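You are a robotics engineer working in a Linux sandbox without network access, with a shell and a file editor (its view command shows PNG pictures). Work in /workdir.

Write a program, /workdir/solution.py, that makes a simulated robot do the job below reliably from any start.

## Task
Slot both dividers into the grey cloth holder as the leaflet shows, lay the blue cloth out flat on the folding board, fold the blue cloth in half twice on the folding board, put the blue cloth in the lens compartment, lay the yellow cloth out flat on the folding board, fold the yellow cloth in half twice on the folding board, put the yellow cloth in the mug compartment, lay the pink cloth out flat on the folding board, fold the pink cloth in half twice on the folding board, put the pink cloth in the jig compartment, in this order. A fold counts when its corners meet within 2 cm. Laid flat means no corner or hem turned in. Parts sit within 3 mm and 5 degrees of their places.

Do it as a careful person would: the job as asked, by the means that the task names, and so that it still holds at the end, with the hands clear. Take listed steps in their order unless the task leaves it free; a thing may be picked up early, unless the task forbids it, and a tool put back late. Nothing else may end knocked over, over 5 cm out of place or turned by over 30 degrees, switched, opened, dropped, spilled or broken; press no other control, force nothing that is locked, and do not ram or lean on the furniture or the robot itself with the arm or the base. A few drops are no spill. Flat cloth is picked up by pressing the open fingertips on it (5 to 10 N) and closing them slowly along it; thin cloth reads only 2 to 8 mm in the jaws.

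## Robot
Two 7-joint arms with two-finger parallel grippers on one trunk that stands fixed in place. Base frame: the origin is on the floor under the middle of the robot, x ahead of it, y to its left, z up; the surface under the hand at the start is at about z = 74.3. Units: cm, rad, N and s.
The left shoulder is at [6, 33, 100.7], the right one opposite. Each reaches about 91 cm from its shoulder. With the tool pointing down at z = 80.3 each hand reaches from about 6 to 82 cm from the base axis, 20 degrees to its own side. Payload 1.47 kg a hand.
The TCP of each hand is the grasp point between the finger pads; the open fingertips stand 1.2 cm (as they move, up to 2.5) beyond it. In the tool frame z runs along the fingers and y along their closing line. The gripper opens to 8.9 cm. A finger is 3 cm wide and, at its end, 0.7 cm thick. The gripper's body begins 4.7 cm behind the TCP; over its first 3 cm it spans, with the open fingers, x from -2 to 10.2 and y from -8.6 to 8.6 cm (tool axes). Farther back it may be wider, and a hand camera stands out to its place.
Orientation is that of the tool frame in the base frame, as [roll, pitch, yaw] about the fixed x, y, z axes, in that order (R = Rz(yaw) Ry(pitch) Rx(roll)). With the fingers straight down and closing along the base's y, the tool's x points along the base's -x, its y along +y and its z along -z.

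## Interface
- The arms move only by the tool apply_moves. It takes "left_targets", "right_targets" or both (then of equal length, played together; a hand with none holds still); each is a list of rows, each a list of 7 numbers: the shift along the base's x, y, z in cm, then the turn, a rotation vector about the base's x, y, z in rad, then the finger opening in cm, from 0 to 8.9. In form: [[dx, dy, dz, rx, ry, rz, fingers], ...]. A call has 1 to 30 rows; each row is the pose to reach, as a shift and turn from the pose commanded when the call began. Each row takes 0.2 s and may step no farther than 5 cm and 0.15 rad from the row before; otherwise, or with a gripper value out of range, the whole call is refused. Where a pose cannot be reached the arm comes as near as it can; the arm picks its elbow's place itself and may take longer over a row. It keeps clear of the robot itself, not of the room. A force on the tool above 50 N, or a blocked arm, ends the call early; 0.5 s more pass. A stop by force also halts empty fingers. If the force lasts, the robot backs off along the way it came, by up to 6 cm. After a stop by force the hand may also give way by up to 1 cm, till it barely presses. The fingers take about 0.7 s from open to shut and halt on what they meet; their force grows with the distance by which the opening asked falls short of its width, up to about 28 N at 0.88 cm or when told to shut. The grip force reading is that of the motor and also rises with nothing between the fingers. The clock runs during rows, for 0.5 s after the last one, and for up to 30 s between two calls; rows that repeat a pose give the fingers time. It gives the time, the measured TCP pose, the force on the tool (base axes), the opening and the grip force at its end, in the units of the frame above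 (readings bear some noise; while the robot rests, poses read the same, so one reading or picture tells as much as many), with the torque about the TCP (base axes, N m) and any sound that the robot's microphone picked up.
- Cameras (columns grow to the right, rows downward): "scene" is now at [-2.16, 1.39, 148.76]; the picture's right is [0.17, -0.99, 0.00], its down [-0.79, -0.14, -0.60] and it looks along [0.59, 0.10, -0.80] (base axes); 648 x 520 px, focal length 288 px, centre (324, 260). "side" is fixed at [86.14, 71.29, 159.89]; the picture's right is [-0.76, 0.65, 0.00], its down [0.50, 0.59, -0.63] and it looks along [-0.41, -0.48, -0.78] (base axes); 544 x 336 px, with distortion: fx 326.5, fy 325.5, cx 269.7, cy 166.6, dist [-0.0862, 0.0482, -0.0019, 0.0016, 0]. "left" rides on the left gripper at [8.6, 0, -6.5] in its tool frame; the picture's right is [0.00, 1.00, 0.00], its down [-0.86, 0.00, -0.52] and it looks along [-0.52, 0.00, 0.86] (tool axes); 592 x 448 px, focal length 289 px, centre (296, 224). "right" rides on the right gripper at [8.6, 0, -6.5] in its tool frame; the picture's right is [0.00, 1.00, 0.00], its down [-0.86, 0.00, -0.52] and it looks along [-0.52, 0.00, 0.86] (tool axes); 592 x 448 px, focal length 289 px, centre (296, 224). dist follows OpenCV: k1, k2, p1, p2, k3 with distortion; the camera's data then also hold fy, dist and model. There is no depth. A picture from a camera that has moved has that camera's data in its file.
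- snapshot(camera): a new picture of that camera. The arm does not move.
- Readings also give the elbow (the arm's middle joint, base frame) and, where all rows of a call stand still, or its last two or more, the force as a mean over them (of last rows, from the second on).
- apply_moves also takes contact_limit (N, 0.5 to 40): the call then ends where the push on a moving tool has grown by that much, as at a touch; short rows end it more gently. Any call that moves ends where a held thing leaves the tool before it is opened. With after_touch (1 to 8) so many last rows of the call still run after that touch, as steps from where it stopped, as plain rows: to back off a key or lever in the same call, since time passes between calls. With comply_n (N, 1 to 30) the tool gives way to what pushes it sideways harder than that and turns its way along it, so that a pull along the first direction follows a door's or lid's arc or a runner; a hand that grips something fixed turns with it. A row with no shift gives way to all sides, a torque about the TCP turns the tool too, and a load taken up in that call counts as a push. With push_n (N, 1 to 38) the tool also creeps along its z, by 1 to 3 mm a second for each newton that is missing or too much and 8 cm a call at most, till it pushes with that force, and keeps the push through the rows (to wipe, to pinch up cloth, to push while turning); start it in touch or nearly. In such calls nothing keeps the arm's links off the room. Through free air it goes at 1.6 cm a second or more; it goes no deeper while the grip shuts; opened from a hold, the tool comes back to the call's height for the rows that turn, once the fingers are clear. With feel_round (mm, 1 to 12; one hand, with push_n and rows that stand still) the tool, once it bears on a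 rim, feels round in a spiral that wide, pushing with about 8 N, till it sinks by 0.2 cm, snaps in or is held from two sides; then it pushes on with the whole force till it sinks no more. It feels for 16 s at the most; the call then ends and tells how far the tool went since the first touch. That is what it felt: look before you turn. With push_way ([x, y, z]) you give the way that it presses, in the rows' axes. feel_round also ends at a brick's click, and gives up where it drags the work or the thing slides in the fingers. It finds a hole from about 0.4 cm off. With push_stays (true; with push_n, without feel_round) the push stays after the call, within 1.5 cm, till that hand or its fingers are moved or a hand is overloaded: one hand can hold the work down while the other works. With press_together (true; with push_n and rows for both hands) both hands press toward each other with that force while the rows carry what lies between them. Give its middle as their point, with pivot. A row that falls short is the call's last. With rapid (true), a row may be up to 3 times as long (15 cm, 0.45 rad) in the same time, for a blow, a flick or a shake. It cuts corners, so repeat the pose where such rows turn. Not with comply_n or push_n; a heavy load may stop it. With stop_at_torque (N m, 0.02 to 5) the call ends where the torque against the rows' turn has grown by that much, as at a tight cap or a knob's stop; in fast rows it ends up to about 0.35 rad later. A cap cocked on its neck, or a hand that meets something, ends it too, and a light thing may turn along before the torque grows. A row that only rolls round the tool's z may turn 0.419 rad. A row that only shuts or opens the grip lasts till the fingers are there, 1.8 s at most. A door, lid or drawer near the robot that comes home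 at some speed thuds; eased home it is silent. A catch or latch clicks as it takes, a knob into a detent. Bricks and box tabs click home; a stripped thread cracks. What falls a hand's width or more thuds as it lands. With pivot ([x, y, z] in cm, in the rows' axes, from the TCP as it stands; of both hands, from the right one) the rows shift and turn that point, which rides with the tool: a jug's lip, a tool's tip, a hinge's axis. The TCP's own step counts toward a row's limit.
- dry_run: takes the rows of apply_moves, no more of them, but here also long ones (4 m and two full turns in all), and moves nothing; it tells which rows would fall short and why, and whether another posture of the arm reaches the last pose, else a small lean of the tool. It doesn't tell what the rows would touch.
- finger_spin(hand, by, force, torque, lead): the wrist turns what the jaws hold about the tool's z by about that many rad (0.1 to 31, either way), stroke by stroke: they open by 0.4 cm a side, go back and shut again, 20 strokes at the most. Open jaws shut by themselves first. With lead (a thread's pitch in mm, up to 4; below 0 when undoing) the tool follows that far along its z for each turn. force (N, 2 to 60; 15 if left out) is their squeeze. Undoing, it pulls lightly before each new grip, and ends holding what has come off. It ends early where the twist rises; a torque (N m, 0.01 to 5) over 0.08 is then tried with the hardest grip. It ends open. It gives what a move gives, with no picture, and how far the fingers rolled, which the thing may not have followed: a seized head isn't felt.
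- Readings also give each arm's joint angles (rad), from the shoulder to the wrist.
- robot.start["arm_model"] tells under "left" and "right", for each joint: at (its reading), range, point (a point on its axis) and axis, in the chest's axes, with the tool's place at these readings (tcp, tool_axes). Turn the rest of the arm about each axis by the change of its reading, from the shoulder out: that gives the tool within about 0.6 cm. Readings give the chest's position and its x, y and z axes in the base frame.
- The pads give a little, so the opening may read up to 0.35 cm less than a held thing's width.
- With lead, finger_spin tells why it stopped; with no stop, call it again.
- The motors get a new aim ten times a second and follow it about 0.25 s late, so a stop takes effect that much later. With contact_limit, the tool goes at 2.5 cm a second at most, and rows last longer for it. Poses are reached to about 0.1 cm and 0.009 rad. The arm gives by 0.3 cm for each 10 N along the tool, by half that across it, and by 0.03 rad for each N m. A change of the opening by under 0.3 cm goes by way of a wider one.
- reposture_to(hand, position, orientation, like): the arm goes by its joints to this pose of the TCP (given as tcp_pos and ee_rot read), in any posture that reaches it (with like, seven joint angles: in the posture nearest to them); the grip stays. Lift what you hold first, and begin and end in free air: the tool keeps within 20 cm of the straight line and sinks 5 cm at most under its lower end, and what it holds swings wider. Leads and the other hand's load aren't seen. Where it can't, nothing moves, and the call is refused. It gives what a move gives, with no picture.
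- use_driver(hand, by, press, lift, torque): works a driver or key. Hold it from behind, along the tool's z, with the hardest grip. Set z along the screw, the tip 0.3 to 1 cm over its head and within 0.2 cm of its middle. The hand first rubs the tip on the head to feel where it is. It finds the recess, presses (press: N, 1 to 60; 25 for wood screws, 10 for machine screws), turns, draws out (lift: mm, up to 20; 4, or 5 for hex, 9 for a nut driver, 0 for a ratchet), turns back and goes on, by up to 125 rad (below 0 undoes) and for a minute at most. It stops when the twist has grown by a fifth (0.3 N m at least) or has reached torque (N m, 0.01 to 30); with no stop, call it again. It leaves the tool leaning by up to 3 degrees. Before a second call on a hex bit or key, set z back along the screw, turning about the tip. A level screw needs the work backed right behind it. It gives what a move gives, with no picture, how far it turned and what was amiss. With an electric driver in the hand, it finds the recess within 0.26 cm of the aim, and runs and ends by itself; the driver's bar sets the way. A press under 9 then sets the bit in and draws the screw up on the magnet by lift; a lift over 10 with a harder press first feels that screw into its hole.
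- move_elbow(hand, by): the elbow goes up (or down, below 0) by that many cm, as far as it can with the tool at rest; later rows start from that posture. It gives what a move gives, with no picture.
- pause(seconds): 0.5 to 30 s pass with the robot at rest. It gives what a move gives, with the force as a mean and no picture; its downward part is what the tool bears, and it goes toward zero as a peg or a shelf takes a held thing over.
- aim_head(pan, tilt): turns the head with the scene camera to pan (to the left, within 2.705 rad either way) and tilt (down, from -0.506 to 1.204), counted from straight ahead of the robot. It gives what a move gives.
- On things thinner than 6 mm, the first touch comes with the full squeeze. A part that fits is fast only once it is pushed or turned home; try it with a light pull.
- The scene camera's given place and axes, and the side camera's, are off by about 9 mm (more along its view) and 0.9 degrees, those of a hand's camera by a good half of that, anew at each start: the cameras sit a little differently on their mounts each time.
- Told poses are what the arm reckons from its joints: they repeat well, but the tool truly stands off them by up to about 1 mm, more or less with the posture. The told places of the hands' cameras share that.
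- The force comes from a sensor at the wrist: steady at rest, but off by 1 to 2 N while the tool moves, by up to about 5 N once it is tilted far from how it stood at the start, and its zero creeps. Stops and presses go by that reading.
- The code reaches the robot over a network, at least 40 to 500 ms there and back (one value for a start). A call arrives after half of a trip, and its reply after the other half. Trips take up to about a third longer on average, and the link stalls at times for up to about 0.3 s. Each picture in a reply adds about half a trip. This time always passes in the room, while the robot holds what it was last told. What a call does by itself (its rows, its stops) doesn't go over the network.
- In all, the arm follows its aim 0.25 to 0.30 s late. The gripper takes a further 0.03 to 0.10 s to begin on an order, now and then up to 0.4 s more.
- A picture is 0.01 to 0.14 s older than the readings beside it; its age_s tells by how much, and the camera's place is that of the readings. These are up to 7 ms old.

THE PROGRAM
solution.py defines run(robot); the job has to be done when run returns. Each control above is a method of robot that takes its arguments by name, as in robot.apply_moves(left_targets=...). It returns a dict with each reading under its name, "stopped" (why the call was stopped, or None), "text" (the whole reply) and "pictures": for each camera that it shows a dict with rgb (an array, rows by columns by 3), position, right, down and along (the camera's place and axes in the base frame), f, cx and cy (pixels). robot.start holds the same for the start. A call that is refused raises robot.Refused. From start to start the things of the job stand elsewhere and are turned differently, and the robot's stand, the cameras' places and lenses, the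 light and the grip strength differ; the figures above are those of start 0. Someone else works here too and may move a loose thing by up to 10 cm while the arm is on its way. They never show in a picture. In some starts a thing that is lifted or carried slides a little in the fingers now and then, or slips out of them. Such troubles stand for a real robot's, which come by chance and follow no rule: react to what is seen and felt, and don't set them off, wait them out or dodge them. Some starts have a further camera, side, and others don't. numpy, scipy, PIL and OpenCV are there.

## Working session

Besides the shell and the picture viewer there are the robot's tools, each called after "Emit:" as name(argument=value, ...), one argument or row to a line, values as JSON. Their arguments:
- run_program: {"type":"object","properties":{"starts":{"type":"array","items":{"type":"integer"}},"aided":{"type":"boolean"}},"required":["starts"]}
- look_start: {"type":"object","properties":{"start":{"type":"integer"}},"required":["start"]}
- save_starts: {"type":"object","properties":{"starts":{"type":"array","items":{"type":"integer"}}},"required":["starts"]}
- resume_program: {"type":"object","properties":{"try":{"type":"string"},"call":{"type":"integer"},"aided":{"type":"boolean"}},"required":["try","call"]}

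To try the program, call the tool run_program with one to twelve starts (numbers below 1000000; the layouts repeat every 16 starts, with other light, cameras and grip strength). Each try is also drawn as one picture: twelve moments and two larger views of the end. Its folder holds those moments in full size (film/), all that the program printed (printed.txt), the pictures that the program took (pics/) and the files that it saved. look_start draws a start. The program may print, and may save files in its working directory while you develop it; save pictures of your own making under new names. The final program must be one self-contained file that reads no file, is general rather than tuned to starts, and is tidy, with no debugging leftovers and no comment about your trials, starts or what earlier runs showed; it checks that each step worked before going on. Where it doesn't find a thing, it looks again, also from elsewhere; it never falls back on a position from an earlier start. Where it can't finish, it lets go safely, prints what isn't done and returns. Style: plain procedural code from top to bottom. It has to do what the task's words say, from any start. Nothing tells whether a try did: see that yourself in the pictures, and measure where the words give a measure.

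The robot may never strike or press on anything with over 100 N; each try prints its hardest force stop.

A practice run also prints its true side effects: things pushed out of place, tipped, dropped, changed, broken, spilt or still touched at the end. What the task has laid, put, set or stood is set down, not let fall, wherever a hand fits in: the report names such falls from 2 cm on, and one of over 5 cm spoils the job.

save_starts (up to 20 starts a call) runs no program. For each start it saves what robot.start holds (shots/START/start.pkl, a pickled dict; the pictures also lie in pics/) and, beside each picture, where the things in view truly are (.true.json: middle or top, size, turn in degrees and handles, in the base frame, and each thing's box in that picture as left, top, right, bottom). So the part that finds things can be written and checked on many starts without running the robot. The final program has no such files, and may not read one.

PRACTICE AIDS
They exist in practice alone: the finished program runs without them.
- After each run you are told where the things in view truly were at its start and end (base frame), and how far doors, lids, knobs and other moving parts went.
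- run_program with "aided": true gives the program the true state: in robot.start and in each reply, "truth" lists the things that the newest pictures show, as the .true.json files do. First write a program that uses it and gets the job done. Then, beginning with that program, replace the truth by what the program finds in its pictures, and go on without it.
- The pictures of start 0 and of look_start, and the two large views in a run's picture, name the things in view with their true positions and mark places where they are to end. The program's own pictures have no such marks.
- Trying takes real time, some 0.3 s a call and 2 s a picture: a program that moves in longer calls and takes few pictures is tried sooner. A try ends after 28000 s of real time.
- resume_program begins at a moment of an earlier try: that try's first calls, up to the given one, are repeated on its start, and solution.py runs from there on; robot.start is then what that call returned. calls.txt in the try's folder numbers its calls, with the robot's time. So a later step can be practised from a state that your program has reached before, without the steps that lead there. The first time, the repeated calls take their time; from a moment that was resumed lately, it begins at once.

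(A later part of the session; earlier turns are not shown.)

```bash
cd /workdir && cat src/50_cloth.py
```

```text
# ---------------------------------------------------------------- finding and gripping cloth

V = {"tries": 8, "wipe": 8, "deep": 2.0, "shove": 6, "over": 1.8, "adv": 2.5, "wide": 7.6, "flap2": 2.6, "arc": 8.3, "lean": 0.4, "out": 3.0, "low2": 1.8, "low3": 2.0,
     "share2": 0.6, "share3": 0.5, "lean3": 0.55, "side3": 0, "lift": 0.6, "pivot": 0.7, "open": 4.7, "force": 3, "pull3": 0.9}


def on_board(job, xy):
    """Board coordinates of a point or of points."""
    return (np.asarray(xy)[..., :2] - job["board"][:2]) @ np.column_stack(
        [heading(job["board"][3]), heading(job["board"][3] + np.pi / 2)])


def board_point(job, x, y):
    return from_frame(job["board"], [x, y, 0])[:2]


def holder_gap(job, xy):
    """How far a point lies outside the holder."""
    return np.abs(into_frame(job["holder"], [*xy[:2], 0])[:2]).max() - HOLDER / 2


def ground(job, xy):
    """The height of the board or the table at a point."""
    return job["board"][2] if np.abs(on_board(job, xy)).max() < BOARD / 2 + 1 else job["table"]


def nearer_hand(job, xy):
    """The hand on whose side of the board a point lies; on the board, the one that reaches it better."""
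    aside = on_board(job, xy)[1]
    if abs(aside) > BOARD / 2:
        return "left" if aside > 0 else "right"
    return min(HANDS, key=lambda h: abs(np.linalg.norm(xy[:2] - job["shoulder"][h][:2]) - 47))


def seen_whole(view, outline, z):
    """True if neither the picture's border nor the open fingers cut the outline."""
    pixels = project(view, np.column_stack([outline, np.full(len(outline), z)]))
    aside, low = ((pixels - [view["cx"], view["cy"]]) / view["f"]).T
    return in_picture(view, pixels, 4).all() and not np.any((low > 0.13) & (np.abs(aside) > 0.3))


def find_cloth(job, colour, place=None, height=46.0, above=0.2):
    """The cloth's outline, from a close look at where it should be, or else wherever it is."""
    z = job["board"][2] + above

    def finder(view):
        return cloth_outline(view, colour, z)

    for _ in range(5):
        if place is None:
            park(job)
            outline = head_search(job, finder)
            if outline is None:
                outline = hand_search(job, finder, from_frame(job["board"], SEARCH_PLACES))
            if outline is None:
                break
        else:
            hand = nearer_hand(job, place)
            park(job, [OTHER[hand]])
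            view = look_at(job, hand, [*place, z], height)
            untwist(job, hand)
            outline = finder(view)
            if outline is not None and seen_whole(view, outline, z):
                others = (cloth_outline(view, other, z) for other in LABELS if other != colour)
                job["others"] = [other for other in others if other is not None]
                return outline
            height = min(height + 6, 58)
        place = None if outline is None else (outline.min(axis=0) + outline.max(axis=0)) / 2
    raise Unfinished("it is not to be seen")


def still_there(job, hand, colour, outline):
    """True if the cloth round the waiting hand lies as the outline says."""
    view = look(job, hand)
    q = job["pose"][hand]
    middle = q[:2] + heading(q[3])
    points = level_grid(middle - 6, middle + 6, job["board"][2] + 0.4, 1)
    share, seen = resample(view, cloth_share(view, colour), points)
    seen &= project(view, points)[..., 1] < view["cy"] + 0.1 * view["f"]
    depths = np.array([depth_in(outline, point) for point in points[seen]])
    return np.sum(((share[seen] > 0.5) != (depths > 0)) & (np.abs(depths) > 1.0)) < 5


def leaning_along(job, hand, q):
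    """The pose, leaning as far as the arm needs, but so that both fingertips stay at one height."""
    way = heading(q[3]) * np.sign(np.cos(q[3] - azimuth(job, hand, q)))
    leant = [changed(q, lean=q[4:6] + lean * way) for lean in np.arange(0, 0.3, 0.03)]
    return next((p for p in leant if stretch(job, hand, p) < ARM_LENGTH - 1.2), None)


def reaching(job, hand, q):
    leant = leaning_along(job, hand, q)
    return within_reach(job, hand, q) if leant is None else leant


def work_fingers(job, hand, openings, drift, force):
    """Go through these openings while pressing down; the hand shifts by the drift for each cm that they grow."""
    rows = [[*(w - job["opening"][hand]) * np.append(drift, 0), 0, 0, 0, w] for w in openings]
    send(job, {hand: rows}, push_n=force, push_way=DOWN)


def holds_cloth(job, hands):
    return all(0.02 < job["reply"][h + "_opening"] < 2.2 for h in hands)


def hover(job, grips):
    """Bring the open hands over their grips."""
    return move(job, {h: reaching(job, h, changed(q, by=(0, 0, 10))) for h, q in grips.items()}, hold=1)


def pinch(job, hand, grip, drift):
    """Press the open fingers on the cloth and shut them. True if they then hold some."""
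    if not move(job, {hand: changed(reaching(job, hand, grip), by=(0, 0, 4.5))}):
        return False
    touch_down(job, hand, grip[2] - 1.0, step=0.4)
    work_fingers(job, hand, [grip[6]] * 3 + list(np.arange(grip[6] - 0.5, -0.1, -0.5)), drift, 5.5)
    return holds_cloth(job, [hand])


def holding_pose(job, hand, xy, z, yaw, lean):
    """The shut pose whose lowest point is at this height."""
    q = reaching(job, hand, pose(xy, z, yaw, lean))
    return changed(q, by=(0, 0, np.abs(tool_axes(q)[2, :2]) @ (FINGER / 2, 0.7)))


def let_cloth_go(job, hands, opening=4.5):
    """Open the fingers just clear of what is under them and take the hands up."""
    rise(job, hands, job["board"][2] + 0.8)
    move(job, {h: changed(commanded(job, h), opening=max(opening, job["opening"][h])) for h in hands}, hold=3)
    clear_cloth(job, hands)


def clear_cloth(job, hands):
    rise(job, hands, job["board"][2] + 5, step=1.5)
    rise(job, hands, job["board"][2] + 11)


def shove(job, point, along, goal, turn):
    """Press two fingertips, one behind the other along a direction, on the cloth and slide and turn it."""
    hand = nearer_hand(job, goal)
    park(job, [OTHER[hand]])
    yaw = wrapped(along + np.pi / 2, azimuth(job, hand, goal) - turn / 2, np.pi)
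    first = pose(point, job["board"][2], yaw, opening=8.5)
    if hover(job, {hand: first}) and move(job, {hand: changed(commanded(job, hand), z=first[2] + 2.5)}):
        touch_down(job, hand, first[2] - 1.8, force=4, step=0.4)
        last = changed(job["pose"][hand], by=(*goal - point, 0, turn))
        move(job, {hand: [job["pose"][hand]] * 4 + [last]}, step=0.8, turn=0.1, hold=1, push_n=V["shove"], push_way=[0, 0, -1])
    clear_cloth(job, [hand])


# ---------------------------------------------------------------- laying a cloth out

def grab(job, hand, outline, point, depth):
    """Pinch a crumpled cloth some way inside a point of its outline. True if it is held."""
    inward = bearing(middle_of(outline) - point)
    xy = point + depth * heading(inward)
    grip = pose(xy, ground(job, xy), wrapped(inward + np.pi / 2, azimuth(job, hand, xy), np.pi), opening=5.0)
    park(job, [OTHER[hand]])
    if hover(job, {hand: grip}) and pinch(job, hand, grip, (0, 0)):
        return True
    let_cloth_go(job, [hand])
    return False


def drag(job, hand, way, turn):
    """Pull the held cloth along points (x, y, height) of the board, turning the hand, and let it go."""
    yaws = job["pose"][hand][3] + turn * np.minimum(np.linspace(0, 1.5, len(way)), 1)
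    points = from_frame(job["board"], way)
    if move(job, {hand: [reaching(job, hand, pose(p, p[2], yaw)) for p, yaw in zip(points, yaws)]}, step=2.2):
        move(job, {hand: changed(commanded(job, hand), opening=4, by=unit(points[-1] - points[-2])[:2])}, hold=2)
    let_cloth_go(job, [hand])


def apart_from_others(job, point):
    """How far a point is from the other cloths, including what may be hidden of them."""
    return min((-depth_in(cv2.convexHull(o.astype(np.float32)), point) for o in job["others"]), default=99.0)


def leading_point(job, outline, towards, attempt):
    """A point of the outline by which to pull the cloth that way: a corner if there is one, away from other cloths."""
    middle = middle_of(outline)
    choice = [(c["place"], c["flaw"]) for c in corners_of(outline)] + [(point, 1.7) for point in outline[::25]]
    costs = [flaw - 2.5 * unit(point - middle) @ unit(towards) + max(9 - apart_from_others(job, point), 0) / 2
             for point, flaw in choice]
    return choice[np.argsort(costs)[attempt // 2 % 3]][0]


def fetch_cloth(job, outline, attempt):
    """Drag a cloth from the table on to the board, which also pulls it open."""
    middle = middle_of(outline)
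    hand = nearer_hand(job, middle)
    side = SIDE[hand]
    point = leading_point(job, outline, heading(job["board"][3] - side * 2.0), attempt)
    if grab(job, hand, outline, point, V["deep"] + 1.5 * (attempt % 2)):
        x, y = on_board(job, job["pose"][hand])
        way = [(x, y - side, 1.2), (min(x, 6), min(y * side - 3, 18) * side, 1.2), (7, 10 * side, 1.2),
               (7, 4 * side, 1.2), (-1, -5 * side, 1.2), (-8, -12 * side, 1.1)]
        drag(job, hand, way, wrapped(job["board"][3] - side * 2.36 - bearing(point - middle)))


def pull_open(job, outline, attempt):
    """Draw the top layer of a folded or bunched cloth over to the far side of the board."""
    middle = middle_of(outline)
    point = leading_point(job, outline, middle - job["board"][:2] + heading(2.4 * attempt), 0)
    hand = nearer_hand(job, job["board"])
    if grab(job, hand, outline, point, 3.0):
        start = on_board(job, job["pose"][hand])
        end = -12 * start / np.abs(start).max()
        drag(job, hand, [(*start * 0.8, 5), (0, 0, 11), (*end * 0.7, 5), (*end, 1.2)], 0)


def hem_grips(job, ends):
    """Both hands' grips at the ends of a hem, and how far apart they are once shut.

    The fingers close along the hem, or aslant as far as it takes to keep the hands apart."""
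    span, inward = np.linalg.norm(ends[1] - ends[0]), bearing(ends[1] - ends[0]) + np.pi / 2
    along = np.clip((span - HANDS_APART) / 2, INSET, BITE)
    across = np.sqrt(BITE ** 2 + INSET ** 2 - along ** 2)
    slant = np.pi / 2 * (BITE - along) / (BITE - INSET)
    grips = {}
    for hand, corner in zip(("right", "left"), ends):
        yaw = wrapped(inward + np.pi, job["board"][3]) + SIDE[hand] * slant
        xy = corner + across * heading(inward) + along * heading(inward + SIDE[hand] * np.pi / 2)
        grips[hand] = pose(xy + 2 * outer_side(hand, yaw), ground(job, xy), yaw, opening=4.0)
    return grips, span - 2 * along


def outer_side(hand, yaw):
    """The direction from the inner finger to the outer one, of a hand that holds a hem."""
    return heading(yaw + SIDE[hand] * np.pi / 2)


def take_hem(job, colour, outline, grips):
    """Pinch the cloth with each hand, the inner finger staying put. Unless both hold it, it is let go."""
    if not (hover(job, grips) and all(still_there(job, h, colour, outline) for h in HANDS)):
        return False
    for hand, grip in grips.items():
        for _ in range(2):
            if pinch(job, hand, grip, outer_side(hand, grip[3]) / 2):
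                break
            rise(job, [hand], grip[2] + 5.5)
    if holds_cloth(job, HANDS):
        mark(job, colour, "pinched")
        return True
    let_cloth_go(job, HANDS)
    return False


def draw_out(job, apart, course):
    """Lift the hem that the hands hold, set it square across the board and take it along a course of (x, height)."""
    outward = np.mean([job["pose"][h][3] for h in HANDS])
    ways = {}
    for hand in HANDS:
        q = job["pose"][hand]
        points = from_frame(job["board"], [(x, SIDE[hand] * apart / 2, z) for x, z in course])
        way = [changed(q, by=-6 * heading(outward), z=job["board"][2] + 12)]
        way += [pose(p, p[2], q[3] + job["board"][3] - outward) for p in points]
        ways[hand] = [reaching(job, hand, p) for p in way]
    if not move(job, ways, step=2.2):
        move(job, {h: ways[h][-1:] for h in HANDS}, step=2.2)


def lay_hem(job, goals, height):
    """Set the pinches down. In turn one hand pins the cloth while the other opens and so pulls its pleat flat."""
    for back, above, step in ((1.5, 2.5, 1.5), (0, 0.8, 0.6)):
        move(job, {h: holding_pose(job, h, goal - back * heading(job["board"][3]), job["board"][2] + height + above,
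                                   job["pose"][h][3], -0.03 * outer_side(h, job["pose"][h][3]))
                   for h, goal in goals.items()}, step=step)
    mark(job, DBG["colour"], "held")
    for hand in HANDS:
        touch_down(job, hand, job["table"] - 0.3)
    for hand in HANDS:
        set_fingers(job, [OTHER[hand]], job["opening"][OTHER[hand]], 3, push_n=9, push_way=DOWN, push_stays=True)
        openings = [0.7] * 3 + list(np.linspace(0.7, V["open"], 11)) + [V["open"], V["open"] - 0.4]
        work_fingers(job, hand, openings, outer_side(hand, job["pose"][hand][3]) / 2, V["force"])
    mark(job, DBG["colour"], "open")
    clear_cloth(job, HANDS)


def spread(job, apart):
    """Let the held cloth hang, wipe its lower end up over the table's edge and draw it out flat over the board."""
    front, end = job["front"], CLOTH / 2 - 3
    draw_out(job, apart, [(-6, HANG + 5), (front + 0.5, HANG + 4), (front + 0.5, HANG - V["wipe"]), (front + 7, HANG - V["wipe"]),
                          (front + 13, HANG - 6), (end - 5, 6)])
    lay_hem(job, {h: board_point(job, end, SIDE[h] * apart / 2) for h in HANDS}, 0)


def turn_to_far_side(job, edge):
    """The turn of the cloth that would make this edge its far one."""
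    return wrapped(job["board"][3] + np.pi / 2 - bearing(edge["ends"][1] - edge["ends"][0]))


def in_both_hands_reach(job, edge):
    corners = on_board(job, edge["ends"])
    return (abs(turn_to_far_side(job, edge)) < 0.75 and np.abs(corners[:, 0]).max() < BOARD / 2 + 1
            and min(apart_from_others(job, corner) for corner in edge["ends"]) > 2
            and min(holder_gap(job, corner) for corner in edge["ends"]) > 3)


def lay_out(job, colour, place):
    """Work on the cloth till it lies flat and square on the board. Its outline then."""
    centre = job["board"][:2]
    spreads = 0
    for attempt in range(V["tries"]):
        outline = find_cloth(job, colour, place)
        place, middle = centre, middle_of(outline)
        flat = lies_flat(outline)
        favour = 3 if flat else 0.3 if spreads < 2 else -1
        edge = min(edges_of(outline), default=None,
                   key=lambda e: e["flaw"] + 0.1 * abs(turn_to_far_side(job, e)) - favour * in_both_hands_reach(job, e))
        if np.abs(on_board(job, middle)).max() > BOARD / 2:
            mark(job, colour, "fetch")
            fetch_cloth(job, outline, attempt)
        elif edge is None:
            mark(job, colour, "pull")
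            pull_open(job, outline, attempt)
        elif not in_both_hands_reach(job, edge) or flat and np.abs(on_board(job, outline)).max() > BOARD / 2:
            mark(job, colour, "turn%.1f" % turn_to_far_side(job, edge))
            shove(job, middle, job["board"][3], centre, turn_to_far_side(job, edge))
            spreads = 0
        elif flat:
            return outline
        else:
            mark(job, colour, "spread")
            grips, apart = hem_grips(job, edge["ends"])
            if take_hem(job, colour, outline, grips):
                spread(job, apart + edge["length"] - edge["span"] - 0.4)
            spreads += 1
    raise Unfinished("it would not lie flat")
```

```bash
cd /workdir && cat src/60_fold.py src/45_outline.py
```

```text
# ---------------------------------------------------------------- folding and stowing

def edge_towards(figure, direction):
    """The figure's corners, beginning with the two of the side that faces a direction."""
    middles = (figure + np.roll(figure, -1, axis=0)) / 2 - figure.mean(axis=0)
    return np.roll(figure, -np.argmax([unit(middle) @ heading(direction) for middle in middles]), axis=0)


def rolled(hold, xy, z, roll, opening=0.0):
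    """The pose with the lower fingertip at a place and the fingers pointing forward by the roll.

    A hold tells which way is forward, to which side the camera stands out and how far the wrist leans to the left."""
    forward, side, pitch = hold
    turn = Rotation.from_euler("xyz", [-pitch, -roll, forward]).as_matrix()
    shorter = FINGER_LINK - np.sqrt(FINGER_LINK ** 2 - (opening / 2 - 0.9) ** 2)
    middle = np.append(xy, z) + turn @ [np.sign(roll) * opening / 2, 0, -shorter]
    return pose_of(middle, turn @ tool_axes(pose(xy, z, side * np.pi / 2)), forward + side * np.pi / 2, opening)


def scoop(job, hand, point, hold, thick):
    """Grip the cloth flat where it hangs over the table's edge: one finger lifts it from below, the other shuts on it."""
    corner = FINGER / 2 * np.sin(hold[2])
    under = min(job["front"] - on_board(job, point)[0] - 0.3 - corner * np.sin(SCOOP_ROLL), 1.5)
    room = np.clip(point[0] - PLATFORM - 3, 0, 1)
    low = corner - (under - 0.05) / np.tan(SCOOP_ROLL) - room
    course = [(7, 6), (-0.4, 3), (-0.9, 1.2), (-0.4, -room), (under - 0.05, low), (under, V["lift"]), (V["adv"] - 0.4, V["lift"] + 0.3), (V["adv"], V["lift"] + 0.4)]
    way = [rolled(hold, point + x * heading(hold[0]), job["table"] + z, SCOOP_ROLL, opening)
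           for (x, z), opening in zip(course, [V["wide"]] * 7 + [0])]

    def take(*steps, **options):
        return move(job, {hand: [way[i] for i in steps]}, **options)

    if take(0, 1):
        take(2, 3, 4, step=0.5, contact_limit=8)
        if take(5, 6, step=0.5, contact_limit=8) and take(7, step=0.4, hold=2) and job["reply"][hand + "_opening"] > thick:
            snap(job, [hand], "scoop")
            return True
        snap(job, [hand], "missed")
        take(6, 2, 1, step=0.5)
    take(0)
    return False


def grip_at_edge(job, hand, colour, outline, side, aside, share, hold, layers):
    """Slide the side that faces a direction out over the table's edge, and grip it at a share of its length.

    Gives the cloth's corners, with the two that droop reckoned from the far ones, or None."""
    a, b, c, d = edge_towards(quadrangle(outline), side)
    left, right = np.linalg.norm(a - d), np.linalg.norm(b - c)
    lengthwise = layers == 2
    inside = 12.0 if lengthwise else 6.8
    goal = board_point(job, job["front"] - V["over"] + inside, aside)
    for _ in range(4):
        outward = bearing(a + b - c - d) if lengthwise else bearing(c - d) - np.pi / 2
        turn = wrapped(job["board"][3] + np.pi - outward)
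        point = (a + b) / 2 - inside * heading(outward)
        log("@edge", rnd(turn), rnd(goal - point), rnd(on_board(job, [a, b, c, d]), 1))
        if abs(turn) < 0.05 * layers and np.all(np.abs(on_board(job, goal) - on_board(job, point)) < (0.35, 1.5)):
            park(job, [OTHER[hand]])
            V["fig"] = rnd(on_board(job, [a, b, c, d])); mark(job, colour, "ready")
            if scoop(job, hand, a + share * (b - a), hold, 0.02):
                mark(job, colour, "pinched")
                return a, b, c, d
            mark(job, colour, "missed")
        else:
            shove(job, point, outward + (not lengthwise) * np.pi / 2, goal, turn)
        outline = find_cloth(job, colour, goal + (left / 2 - inside) * heading(job["board"][3]), 42, 0.2 * layers)
        mark(job, colour, "shoved")
        a, b, c, d = edge_towards(quadrangle(outline), job["board"][3] + np.pi)
        if max(abs(np.linalg.norm(a - d) - left), abs(np.linalg.norm(b - c) - right)) > 3.5:
            break
        a, b = d + left * unit(a - d), c + right * unit(b - c)
    return None


def slip_out(job, hand, goal, hold, z, roll, travel):
    """Raise the upper finger and draw the lower one out from under the edge."""
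    back = -np.sign(roll) * heading(hold[0])
    move(job, {hand: rolled(hold, goal, z, roll, 2.4)}, step=0.3, hold=2)
    move(job, {hand: [rolled(hold, goal + travel * back, z + 0.3, roll * 0.7, 2.4),
                      rolled(hold, goal + (travel + 0.4) * back, z + 5, roll * 0.5, 2.4)]}, step=0.8)
    mark(job, DBG["colour"], "out")


def pat(job, hand, point, outward):
    """Press the edge of a cloth down with the shut fingers, coming from inside so that it can't turn in."""
    q = job["pose"][hand]
    course = [(4.5, 7), (4.5, 3.4), (2.2, 2.4), (1.5, 1.5)]
    move(job, {hand: [holding_pose(job, hand, point - x * heading(outward), job["board"][2] + z, q[3], (0, 0)) for x, z in course]}, step=1.5)
    touch_down(job, hand, job["board"][2], step=0.4)
    clear_cloth(job, [hand])


def corner_in_view(job, hand, colour, guess, outward):
    """The tip of the corner that points that way near a place."""
    view = look(job, hand)
    points = level_grid(guess - 7, guess + 7, job["board"][2] + 0.4, 10)
    covered = cv2.medianBlur(resample(view, cloth_share(view, colour), points)[0], 3) > 0.5
    found = points[covered, :2]
    return found[(found @ heading(outward)).argmax()] if len(found) else guess


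def fold_once(job, colour, outline):
    """Lift the flat cloth by its far corners, lay its lower half down and bring those corners back on to its end."""
    forward = job["board"][3]
    grips, _ = hem_grips(job, edge_towards(quadrangle(outline), forward)[:2])
    if not take_hem(job, colour, outline, grips):
        return
    apart = CLOTH - 2 * BITE - 0.4
    draw_out(job, apart, [(4, HANG + 4), (15, HANG + 4), (15, HANG + 1), (7, HANG - 4), (-8, 7), (-5, 10.5), (-2, 10), (1, 6)])
    left, right = (corner_in_view(job, h, colour, board_point(job, 7, SIDE[h] * CLOTH / 2), forward + SIDE[h] * np.pi / 4)
                   for h in HANDS)
    V.update(seen_left=rnd(left - job["board"][:2]), seen_right=rnd(right - job["board"][:2])); mark(job, colour, "servo")
    middle = (left + right) / 2 - INSET * heading(forward)
    lay_hem(job, {h: middle + SIDE[h] * apart / 2 * unit(left - right) for h in HANDS}, 0.25)


def midline(job):
    """Where the robot's middle lies across the board."""
    return on_board(job, np.mean(list(job["shoulder"].values()), axis=0))[1]


def fold_again(job, colour, outline):
    """Take one end of the strip at the table's edge and lay it on the other end."""
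    forward, ahead = job["board"][3], heading(job["board"][3])
    aside = np.clip(midline(job) + 8, -8, 8)
    hold = forward, -1, np.arcsin(np.clip((midline(job) - aside - 8) / HAND_LENGTH, 0, 0.6))
    share, low = V["share2"], V["low2"]
    figure = grip_at_edge(job, "left", colour, outline, forward - np.pi / 2, aside, share, hold, 2)
    if figure is None:
        raise Unfinished("no grip")
    a, b, c, d = figure
    start = a + share * (b - a) + V["adv"] * ahead
    goal = c + (1 - share) * np.linalg.norm(b - a) * unit(d - c) - V["flap2"] * ahead
    move(job, {"left": [rolled(
        hold, start + (goal - start) * (t / 2 + (1 - np.cos(np.pi * t)) / 4),
        job["board"][2] + 0.9 + (low - 0.9) * t + V["arc"] * np.sin(np.pi * t), SCOOP_ROLL - t * (SCOOP_ROLL + V["lean"]))
        for t in np.linspace(0, 1, 13)[1:]]}, step=1.6)
    mark(job, colour, "held"); snap(job, ["left"], "held")
    slip_out(job, "left", goal, hold, job["board"][2] + low, -V["lean"], V["out"])
    pat(job, "left", c + 1.7 * unit(d - c), forward)


def stow(job, colour, outline, side, centre):
    """Take the folded cloth at the table's edge, tip it up, and tip it down again in its compartment."""
    forward = job["board"][3]
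    aside = min(max(midline(job) - 3, -8), midline(job) + 8) if midline(job) < 12 else midline(job) - 10
    hold = forward, 1, 0
    figure = grip_at_edge(job, "right", colour, outline, side, aside, V["share3"], hold, 4)
    if figure is None:
        raise Unfinished("no grip")
    a, b, c, d = figure
    point, width, hang = a + V["share3"] * (b - a), np.linalg.norm(b - a), CLOTH / 2 - 3
    angles = np.linspace(0, np.pi / 2, 6)
    way = [rolled(hold, point + (V["adv"] + 0.9 * hang * (1 - np.cos(t))) * heading(forward), centre[2] + 1 + hang * np.sin(t),
                  SCOOP_ROLL - V["pivot"] * t) for t in angles[1:]]
    move(job, {"right": way + [changed(way[-1], by=(0, 0, 8))]}, step=1.6)
    mark(job, colour, "up"); snap(job, ["right"], "up")
    cramped = holder_gap(job, centre) < 0 and (np.linalg.norm((centre - job["shoulder"]["right"])[:2]) < 50 or centre[0] < 46)
    hold = job["holder"][3] - cramped * np.pi / 2, 1, 0
    ahead, left = heading(hold[0]), heading(hold[0] + np.pi / 2)
    goal = centre[:2] - 3.2 * ahead + (0.5 - V["share3"]) * width * left
    way = [rolled(hold, goal + V["pull3"] * hang * (1 - np.cos(t)) * ahead, centre[2] + V["low3"] + (hang + 1 - V["low3"]) * np.sin(t),
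                  V["lean3"] - V["pivot"] * t) for t in angles[::-1]]
    way = [within_reach(job, "right", q) for q in [changed(way[0], by=(*-3 * ahead, z)) for z in (8, 1.5)] + way]
    move(job, {"right": way[:1]}, step=2.5, hold=2)
    move(job, {"right": way[1:3]}, step=1.2)
    mark(job, colour, "in")
    move(job, {"right": way[3:]}, step=1.2)
    mark(job, colour, "held"); snap(job, ["right"], "held")
    slip_out(job, "right", goal, hold, centre[2] + V["low3"], V["lean3"], 2.2)


# ---------------------------------------------------------------- the shape of a cloth

def cross(a, b):
    return a[..., 0] * b[..., 1] - a[..., 1] * b[..., 0]


def area_of(outline):
    return cross(outline, np.roll(outline, -1, axis=0)).sum() / 2


def depth_in(outline, point):
    """How far a point lies inside an outline; below zero outside."""
    return cv2.pointPolygonTest(outline.astype(np.float32), (float(point[0]), float(point[1])), True)


def cloth_share(view, colour):
    """Per pixel, the part of it that is covered by something of the cloth's colour."""
    sure = colourfulness(view, colour) > (0.45 if colour == "yellow" else 0.25)
    sure = cv2.morphologyEx(sure.astype(np.uint8), cv2.MORPH_OPEN, np.ones((3, 3)))
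    tint = cv2.GaussianBlur(view["rgb"].astype(np.float32), (0, 0), 0.6) @ np.float32(TINTS[colour])
    inner, outer = cv2.erode(sure, np.ones((5, 5))), 1 - cv2.dilate(sure, np.ones((7, 7)))
    high, low = (cv2.GaussianBlur(tint * part, (0, 0), 2.5) / (cv2.GaussianBlur(np.float32(part), (0, 0), 2.5) + 1e-4)
                 for part in (inner, outer))
    share = np.clip((tint - low) / np.maximum(high - low, 12), 0, 1)
    return np.where(inner | outer, inner, share).astype(np.float32)


def evenly_spaced(outline):
    """The outline, smoothed, running anticlockwise, with a point every millimetre."""
    outline = gaussian_filter1d(outline[::int(np.sign(area_of(outline)))], 1.5, axis=0, mode="wrap")
    closed = np.vstack([outline, outline[:1]])
    run = np.append(0, np.cumsum(np.linalg.norm(np.diff(closed, axis=0), axis=1)))
    return np.transpose([np.interp(np.arange(0, run[-1], 0.1), run, c) for c in closed.T])


def cloth_outline(view, colour, z):
    """The outline of the cloth as if it lay at this height, or None. Labels and table legs are too slim for it."""
    share = cloth_share(view, colour)
    points = level_grid((5, -110), (110, 100), z, 2)
    covered = (resample(view, share, points)[0] > 0.5).astype(np.uint8)
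    depth = cv2.distanceTransform(covered, cv2.DIST_L2, 5) / 2
    if depth.max() < 3.3:
        return None
    parts = cv2.connectedComponents(covered)[1]
    rough = points[(parts == parts.flat[depth.argmax()]) & (depth > 2.2), :2]
    fine = level_grid(rough.min(axis=0) - 8, rough.max(axis=0) + 8, z, 10)
    outline = patches(resample(view, share, fine)[0] > 0.5, 0)[0]
    return evenly_spaced(fine[outline[:, 1], outline[:, 0], :2])


def fitted_line(points):
    """A point on the best line through these points, its direction along them, and their scatter."""
    middle = points.mean(axis=0)
    way = np.linalg.svd(points - middle, full_matrices=False)[2][0]
    way *= np.sign((points[-1] - points[0]) @ way)
    return middle, way, np.std(cross(points - middle, way))


def stretch_of(outline, first, last):
    return outline.take(range(first, last if last > first else last + len(outline)), axis=0, mode="wrap")


def corners_of(outline):
    """The outline's corners in turn. Their flaw is 0 if sharp and square, and about 1 if doubtful."""
    before, after = outline - np.roll(outline, 25, axis=0), np.roll(outline, -25, axis=0) - outline
    bend = gaussian_filter1d(np.arctan2(cross(before, after), (before * after).sum(axis=1)), 2, mode="wrap")
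    found = []
    for i in np.flatnonzero((bend > 0.5) & (bend == maximum_filter1d(bend, 51, mode="wrap"))):
        a, into, rough_a = fitted_line(stretch_of(outline, i - 55, i - 10))
        b, out, rough_b = fitted_line(stretch_of(outline, i + 10, i + 55))
        place = a + into * cross(b - a, out) / max(cross(into, out), 0.3)
        blunt = np.linalg.norm(stretch_of(outline, i - 15, i + 15) - place, axis=1).min()
        askew = np.arctan2(cross(into, out), into @ out) - np.pi / 2
        flaw = np.linalg.norm([askew / 0.6, blunt / 1.2, rough_a / 0.35, rough_b / 0.35])
        found.append({"index": i, "place": place if blunt < 0.7 else outline[i], "flaw": min(flaw, 1.5)})
    return found


def edges_of(outline):
    """The long stretches between two corners, with a flaw that is low for a whole edge of the cloth."""
    found = []
    for first, last in itertools.permutations(corners_of(outline), 2):
        chord = last["place"] - first["place"]
        between = stretch_of(outline, first["index"], last["index"])
        bulge = np.abs(cross(between - first["place"], unit(chord))).max()
        spare = np.linalg.norm(chord) - CLOTH
        misfit = spare / 1.5 if spare > 0 else min(-spare / 5, 0.7 - spare / 15)
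        if HANDS_APART + 3 < np.linalg.norm(chord) and bulge < 6:
            found.append({"ends": (first["place"], last["place"]), "span": np.linalg.norm(chord),
                          "length": min(max(len(between) / 10, CLOTH + spare), CLOTH + spare + 2, CLOTH),
                          "flaw": np.linalg.norm([first["flaw"], last["flaw"], bulge / 3, misfit])})
    return found


def quadrangle(outline):
    """The four-sided figure that fits an outline: its corners, anticlockwise."""
    box = cv2.boxPoints(cv2.minAreaRect(outline.astype(np.float32)))
    ends = sorted(np.linalg.norm(outline - corner, axis=1).argmin() for corner in box)
    sides = [stretch_of(outline, first, last) for first, last in zip(ends, np.roll(ends, -1))]
    found = []
    for before, after in zip(sides[-1:] + sides[:-1], sides):
        (a, into, _), (b, out, _) = fitted_line(before[-70:][:62]), fitted_line(after[:70][-62:])
        found.append(a + into * cross(b - a, out) / max(cross(into, out), 0.3))
    return np.array(found)


def side_lengths(figure):
    return np.linalg.norm(np.roll(figure, -1, axis=0) - figure, axis=1)


def lies_flat(outline):
    """True if the outline is that of the whole cloth, with no corner or hem turned in."""
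    square = quadrangle(outline)
    missing = max(-depth_in(outline, corner) for corner in square)
    sides = side_lengths(square)
    return area_of(outline) > 0.9 * CLOTH ** 2 and missing < 1.1 and CLOTH - 2.3 < sides.min() < sides.max() < CLOTH + 1
```

```bash
cd /workdir && cat src/20_camera.py src/30_survey.py
```

```text
# ---------------------------------------------------------------- seeing

def photo(job, camera):
    return dict(job["robot"].snapshot(camera=camera)["pictures"][camera], camera=camera)


def mounted(picture, mounts):
    """The picture with its camera's place and axes corrected for how it sits on its mount."""
    mount = mounts.get(picture["camera"], np.zeros(6))
    axes = np.column_stack([picture["right"], picture["down"], picture["along"]])
    return dict(picture, eye=picture["position"] + axes @ mount[:3],
                axes=axes @ Rotation.from_rotvec(mount[3:6]).as_matrix())


def look(job, camera):
    return mounted(photo(job, camera), job["mount"])


def project(view, points):
    local = (np.asarray(points, float) - view["eye"]) @ view["axes"]
    return local[..., :2] / np.maximum(local[..., 2:], 1e-3) * view["f"] + [view["cx"], view["cy"]] - 0.5


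def rays(view, pixels):
    flat = (np.asarray(pixels, float) + 0.5 - [view["cx"], view["cy"]]) / view["f"]
    return np.concatenate([flat, np.ones_like(flat[..., :1])], axis=-1) @ view["axes"].T


def on_level(view, pixels, z):
    way = rays(view, pixels)
    return view["eye"] + way * (z - view["eye"][2]) / way[..., 2:]


def in_picture(view, pixels, margin=2):
    size = np.array(view["rgb"].shape[1::-1])
    return np.all((pixels >= margin) & (pixels <= size - 1 - margin), axis=-1)


def level_grid(low, high, z, per_cm):
    """Points of a level rectangle, with x along the columns and y along the rows."""
    xs, ys = np.meshgrid(*(np.arange(a, b, 1 / per_cm) for a, b in zip(low, high)))
    return np.dstack([xs, ys, np.full_like(xs, z)])


def resample(view, image, points):
    """What an image of this view shows at a grid of points, and which of them it shows."""
    pixels = np.clip(project(view, points), -9, 9999).astype(np.float32)
    return cv2.remap(image, pixels[..., 0], pixels[..., 1], cv2.INTER_LINEAR), in_picture(view, pixels)


def viewing_pose(job, hand, target, height, yaw, slant):
    """A pose whose camera looks down on the target past the open fingers, as steeply as it can."""
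    target = np.asarray(target, float)[:3]
    outward = heading(azimuth(job, hand, target))
    for more in np.arange(0, 0.8, 0.04):
        q = pose((0, 0), 0, yaw, 0.33 * heading(yaw) + slant + more * outward, WIDE)
        axes = tool_axes(q)
        q[:3] = target - axes @ (height * np.array([-np.sin(0.33), 0, np.cos(0.33)]) + CAMERA_AT)
        if stretch(job, hand, q) < ARM_LENGTH - 3:
            break
    return q


def look_at(job, hand, target, height=34.0, yaw=None, slant=(0.0, 0.0)):
    ahead = azimuth(job, hand, target)
    yaw = ahead if yaw is None else wrapped(yaw, ahead)
    move(job, {hand: viewing_pose(job, hand, target, height, yaw, slant)}, hold=2)
    return look(job, hand)


def colourfulness(view, colour):
    """Per pixel, the saturation if the hue is that of the named colour, and else zero."""
    hue, spread = HUES[colour]
    hsv = cv2.cvtColor(cv2.GaussianBlur(view["rgb"].astype(np.float32), (0, 0), 0.7), cv2.COLOR_RGB2HSV)
    near = np.abs(wrapped(hsv[..., 0], hue, 360) - hue) < spread
    return hsv[..., 1] * near * (hsv[..., 2] > 20)


def patches(mask, least):
    """Outlines of a mask's patches of at least so many pixels, the largest first."""
    found = cv2.findContours(mask.astype(np.uint8), cv2.RETR_EXTERNAL, cv2.CHAIN_APPROX_NONE)[0]
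    return sorted((c[:, 0] for c in found if cv2.contourArea(c) >= least), key=cv2.contourArea, reverse=True)


def middle_of(outline):
    moments = cv2.moments(np.asarray(outline, np.float32))
    return np.array([moments["m10"], moments["m01"]]) / moments["m00"]


# ---------------------------------------------------------------- board and holder

def thin_lines(view):
    """Per pixel, how much brighter it is than a dark, grey ground close around it."""
    grey = cv2.GaussianBlur(view["rgb"].astype(np.float32).mean(axis=2), (0, 0), 0.7)
    ground = cv2.morphologyEx(grey, cv2.MORPH_OPEN, np.ones((7, 7)))
    return (grey - ground) / (ground + 10)


def find_board(view, z):
    """The folding board's frame, from its white grid, or None."""
    points = level_grid((5, -90), (100, 90), z, 4)
    lines, _ = resample(view, thin_lines(view), points)
    lines = cv2.GaussianBlur(np.minimum(lines, 0.12), (0, 0), 1.2)[::2, ::2]
    patch = level_grid((-20, -20), (20.1, 20.1), 0, 2)
    best, frame = 0.7, None
    for yaw in np.radians(np.arange(-44, 46, 2)):
        local = np.abs(into_frame(np.array([0, 0, 0, yaw]), patch.reshape(-1, 3))[:, :2])
        off = np.minimum(local, np.abs(local - GRID)).min(axis=1)
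        inside = local.max(axis=1) < GRID + 1
        pattern = np.exp(-(off / 0.6) ** 2) * inside
        pattern = (pattern - pattern[inside].mean()) * inside
        pattern = (pattern / pattern[pattern > 0].sum() / 0.04).reshape(patch.shape[:2])
        _, score, _, (i, j) = cv2.minMaxLoc(cv2.filter2D(lines, -1, pattern, borderType=cv2.BORDER_CONSTANT))
        if score > best:
            best, frame = score, np.append(points[2 * j, 2 * i], yaw)
    return frame


def board_crossings(view, frame):
    """The crossings of the board's white lines, as pairs of place on the board and pixel."""
    lines = thin_lines(view)
    across = np.arange(-0.9, 0.91, 0.03)
    along = np.concatenate([np.arange(-11.5, -1, 0.1), np.arange(1.1, 11.55, 0.1)])
    fitted = {}
    for axis, place in itertools.product((0, 1), (-GRID, 0, GRID)):
        local = np.zeros((len(along), len(across), 3))
        local[..., axis], local[..., 1 - axis] = np.meshgrid(place + across, along)
        strip, seen = resample(view, lines, from_frame(frame, local.reshape(-1, 3)).reshape(local.shape))
        strip = gaussian_filter1d(strip.reshape(-1, 7, len(across)).mean(axis=1), 2, axis=1)
        good = seen.reshape(len(strip), -1).all(axis=1) & (strip.max(axis=1) - np.median(strip, axis=1) > 0.06)
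        weight = np.maximum(strip - 0.6 * strip.max(axis=1, keepdims=True), 0) + 1e-9
        found, at = weight @ across / weight.sum(axis=1), along.reshape(-1, 7).mean(axis=1)
        for slack in (0.4, 0.15, 0.06, 0.06):
            if good.sum() < 17:
                break
            line = np.polyfit(at[good], found[good], 1)
            good &= np.abs(np.polyval(line, at) - found) < slack
        else:
            fitted[axis, place] = line + [0, place]
    pairs = []
    for x, y in itertools.product((-GRID, 0, GRID), repeat=2):
        if (0, x) in fitted and (1, y) in fitted:
            (a, b), (c, d) = fitted[0, x], fitted[1, y]
            crossing = np.append(np.linalg.solve([[1, -a], [-c, 1]], [b, d]), 0)
            pairs.append(((x, y, 0), project(view, from_frame(frame, crossing))))
    return pairs


def find_labels(view, z):
    """The middles of the coloured labels on the holder's floor that this view shows whole."""
    found = {}
    for colour in LABELS:
        for outline in patches(colourfulness(view, colour) > (0.42 if colour == "yellow" else 0.3), 60):
            if not in_picture(view, outline).all():
                continue
            hull = cv2.convexHull(on_level(view, outline, z)[:, :2].astype(np.float32))
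            short, long = sorted(cv2.minAreaRect(hull)[1])
            if abs(short - 4) < 0.9 and abs(long - 10) < 1 and cv2.contourArea(hull) > 0.85 * short * long:
                found[colour] = np.append(middle_of(hull), z)
    return found


def holder_frame(labels):
    """The holder's frame from two or three of its labels, or None if they do not fit it."""
    if len(labels) < 2:
        return None
    seen = np.array(list(labels.values()))
    own = np.array([LABELS[colour] for colour in labels])
    a, b = (own - own.mean(axis=0)) @ [1, 1j, 0], (seen - seen.mean(axis=0)) @ [1, 1j, 0]
    frame = np.array([0, 0, 0, np.angle(np.vdot(a, b))])
    frame[:3] = (seen - from_frame(frame, own)).mean(axis=0)
    return frame if np.abs(seen - from_frame(frame, own)).max() < 1.0 else None


def calibrate(job, sightings):
    """Fit both hand cameras' mounts and the frames of board and holder to all sightings."""
    def unpack(x):
        mounts = {"left": x[:6], "right": x[6:12]}
        return mounts, {"board": np.insert(x[12:15], 2, job["board"][2]), "holder": x[15:19]}

    def misfit(x):
        mounts, frames = unpack(x)
        errors = [x[:12] / np.tile([0.6, 0.6, 0.6, 0.012, 0.012, 0.012], 2) * 1.5]
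        for picture, thing, pairs in sightings:
            own, pixels = map(np.array, zip(*pairs))
            errors.append((project(mounted(picture, mounts), from_frame(frames[thing], own)) - pixels).ravel())
        return np.concatenate(errors)

    first = np.concatenate([np.zeros(12), job["board"][[0, 1, 3]], job["holder"]])
    fit = least_squares(misfit, first, loss="soft_l1", x_scale="jac")
    job["mount"], frames = unpack(fit.x)
    job.update(frames)
    return np.median(np.abs(fit.fun[12:]))


def parked(job, hand):
    """A pose that leaves the board to the other hand and in view of the head."""
    place = from_frame(job["board"], [-3, 36 * SIDE[hand], 30])
    return pose(place, place[2], azimuth(job, hand, place), opening=WIDE)


def park(job, hands=HANDS):
    ways = {h: parked(job, h) for h in hands}
    ways = {h: q for h, q in ways.items() if np.linalg.norm((q - job["pose"][h])[:3]) > 2}
    if ways:
        move(job, ways)
    for hand in hands:
        untwist(job, hand)


def head_search(job, finder):
    """What the finder makes of the head's picture, turning the head if need be, or None."""
    found = finder(look(job, "scene"))
    if found is None:
        first = job["reply"]["head pan, tilt"]
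        for pan in (0.45, -0.45, 0.9, -0.9):
            job["robot"].aim_head(pan=first[0] + pan, tilt=first[1])
            found = finder(look(job, "scene"))
            if found is not None:
                break
        job["robot"].aim_head(pan=first[0], tilt=first[1])
    return found


def hand_search(job, finder, places):
    """What the finder makes of a close look at one of these places, or None."""
    for place in places:
        hand = min(HANDS, key=lambda h: np.linalg.norm(parked(job, h)[:3] - place))
        park(job, [OTHER[hand]])
        found = finder(look_at(job, hand, place, 46))
        if found is not None:
            return found
    return None


def locate_board(job):
    def finder(view):
        return find_board(view, WORK_LEVEL)

    for _ in range(3):
        job["board"] = head_search(job, finder)
        if job["board"] is not None:
            return
        move(job, {h: changed(job["pose"][h], by=(0, 15 * SIDE[h], 0)) for h in HANDS})
    raise Unfinished("the folding board is not to be seen")


def locate_holder(job):
    def finder(view):
        return holder_frame(find_labels(view, job["board"][2]))

    job["holder"] = head_search(job, finder)
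    if job["holder"] is None:
        job["holder"] = hand_search(job, finder, from_frame(job["board"], [[0, y, 0] for y in (-35, -50, 35)]))
    if job["holder"] is None:
        raise Unfinished("the cloth holder is not to be seen")


def views_round(job, hand, frame, height):
    """Looks at a place from both sides with the hand turned alike, and from above with it turned."""
    ahead = azimuth(job, hand, frame)
    for swing, aside in ((-1.3, 0), (0, -12), (0, 12), (1.3, 0)):
        target = frame[:3] + np.append(aside * heading(ahead + np.pi / 2), 0)
        yield look_at(job, hand, target, height, ahead + swing, -0.1 * heading(ahead + swing))


def front_edge(job, pictures):
    """Where the table ends in front of the board: the place along the board's x at which the brightness jumps."""
    local = level_grid((-28, -14), (-BOARD / 2 - 0.7, 14), -BOARD_THICK, 10)
    points = from_frame(job["board"], local.reshape(-1, 3)).reshape(local.shape)
    jumps = 0
    for picture in pictures:
        grey, seen = resample(mounted(picture, job["mount"]), picture["rgb"].astype(np.float32).mean(axis=2), points)
        jumps += (np.diff(grey, axis=1) * (seen[:, 1:] & seen[:, :-1])).sum(axis=0)
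    return local[0, np.abs(gaussian_filter1d(jumps, 1)).argmax(), 0] + 0.05


def survey(job):
    """Find board and holder, feel the board's height and calibrate the hand cameras on them."""
    locate_board(job)
    park(job)
    locate_holder(job)
    sightings = []
    job["level"] = {}
    for hand in HANDS:
        park(job, [OTHER[hand]])
        for view in views_round(job, hand, job["board"], 38):
            seen = find_board(view, job["board"][2])
            if seen is not None and np.linalg.norm(seen - job["board"]) < 7:
                job["board"] = seen
                sightings.append((view, "board", board_crossings(view, seen)))
        move(job, {hand: within_reach(job, hand, pose(job["board"], job["board"][2] + 3, job["pose"][hand][3] - 0.7))})
        touch_down(job, hand, job["board"][2] - 3, step=0.45)
        job["level"][hand] = job["pose"][hand][2]
        rise(job, [hand], job["level"][hand] + 15)
    for view in views_round(job, "right", job["holder"], 30):
        labels = find_labels(view, job["holder"][2])
        sightings.append((view, "holder", [(LABELS[c], project(view, labels[c])) for c in labels]))
    job["board"][2] = np.mean(list(job["level"].values()))
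    job["table"] = job["board"][2] - BOARD_THICK
    if calibrate(job, [s for s in sightings if s[2]]) > 2:
        raise Unfinished("the views of board and holder do not agree")
    job["front"] = front_edge(job, [picture for picture, thing, _ in sightings if thing == "board"])
```

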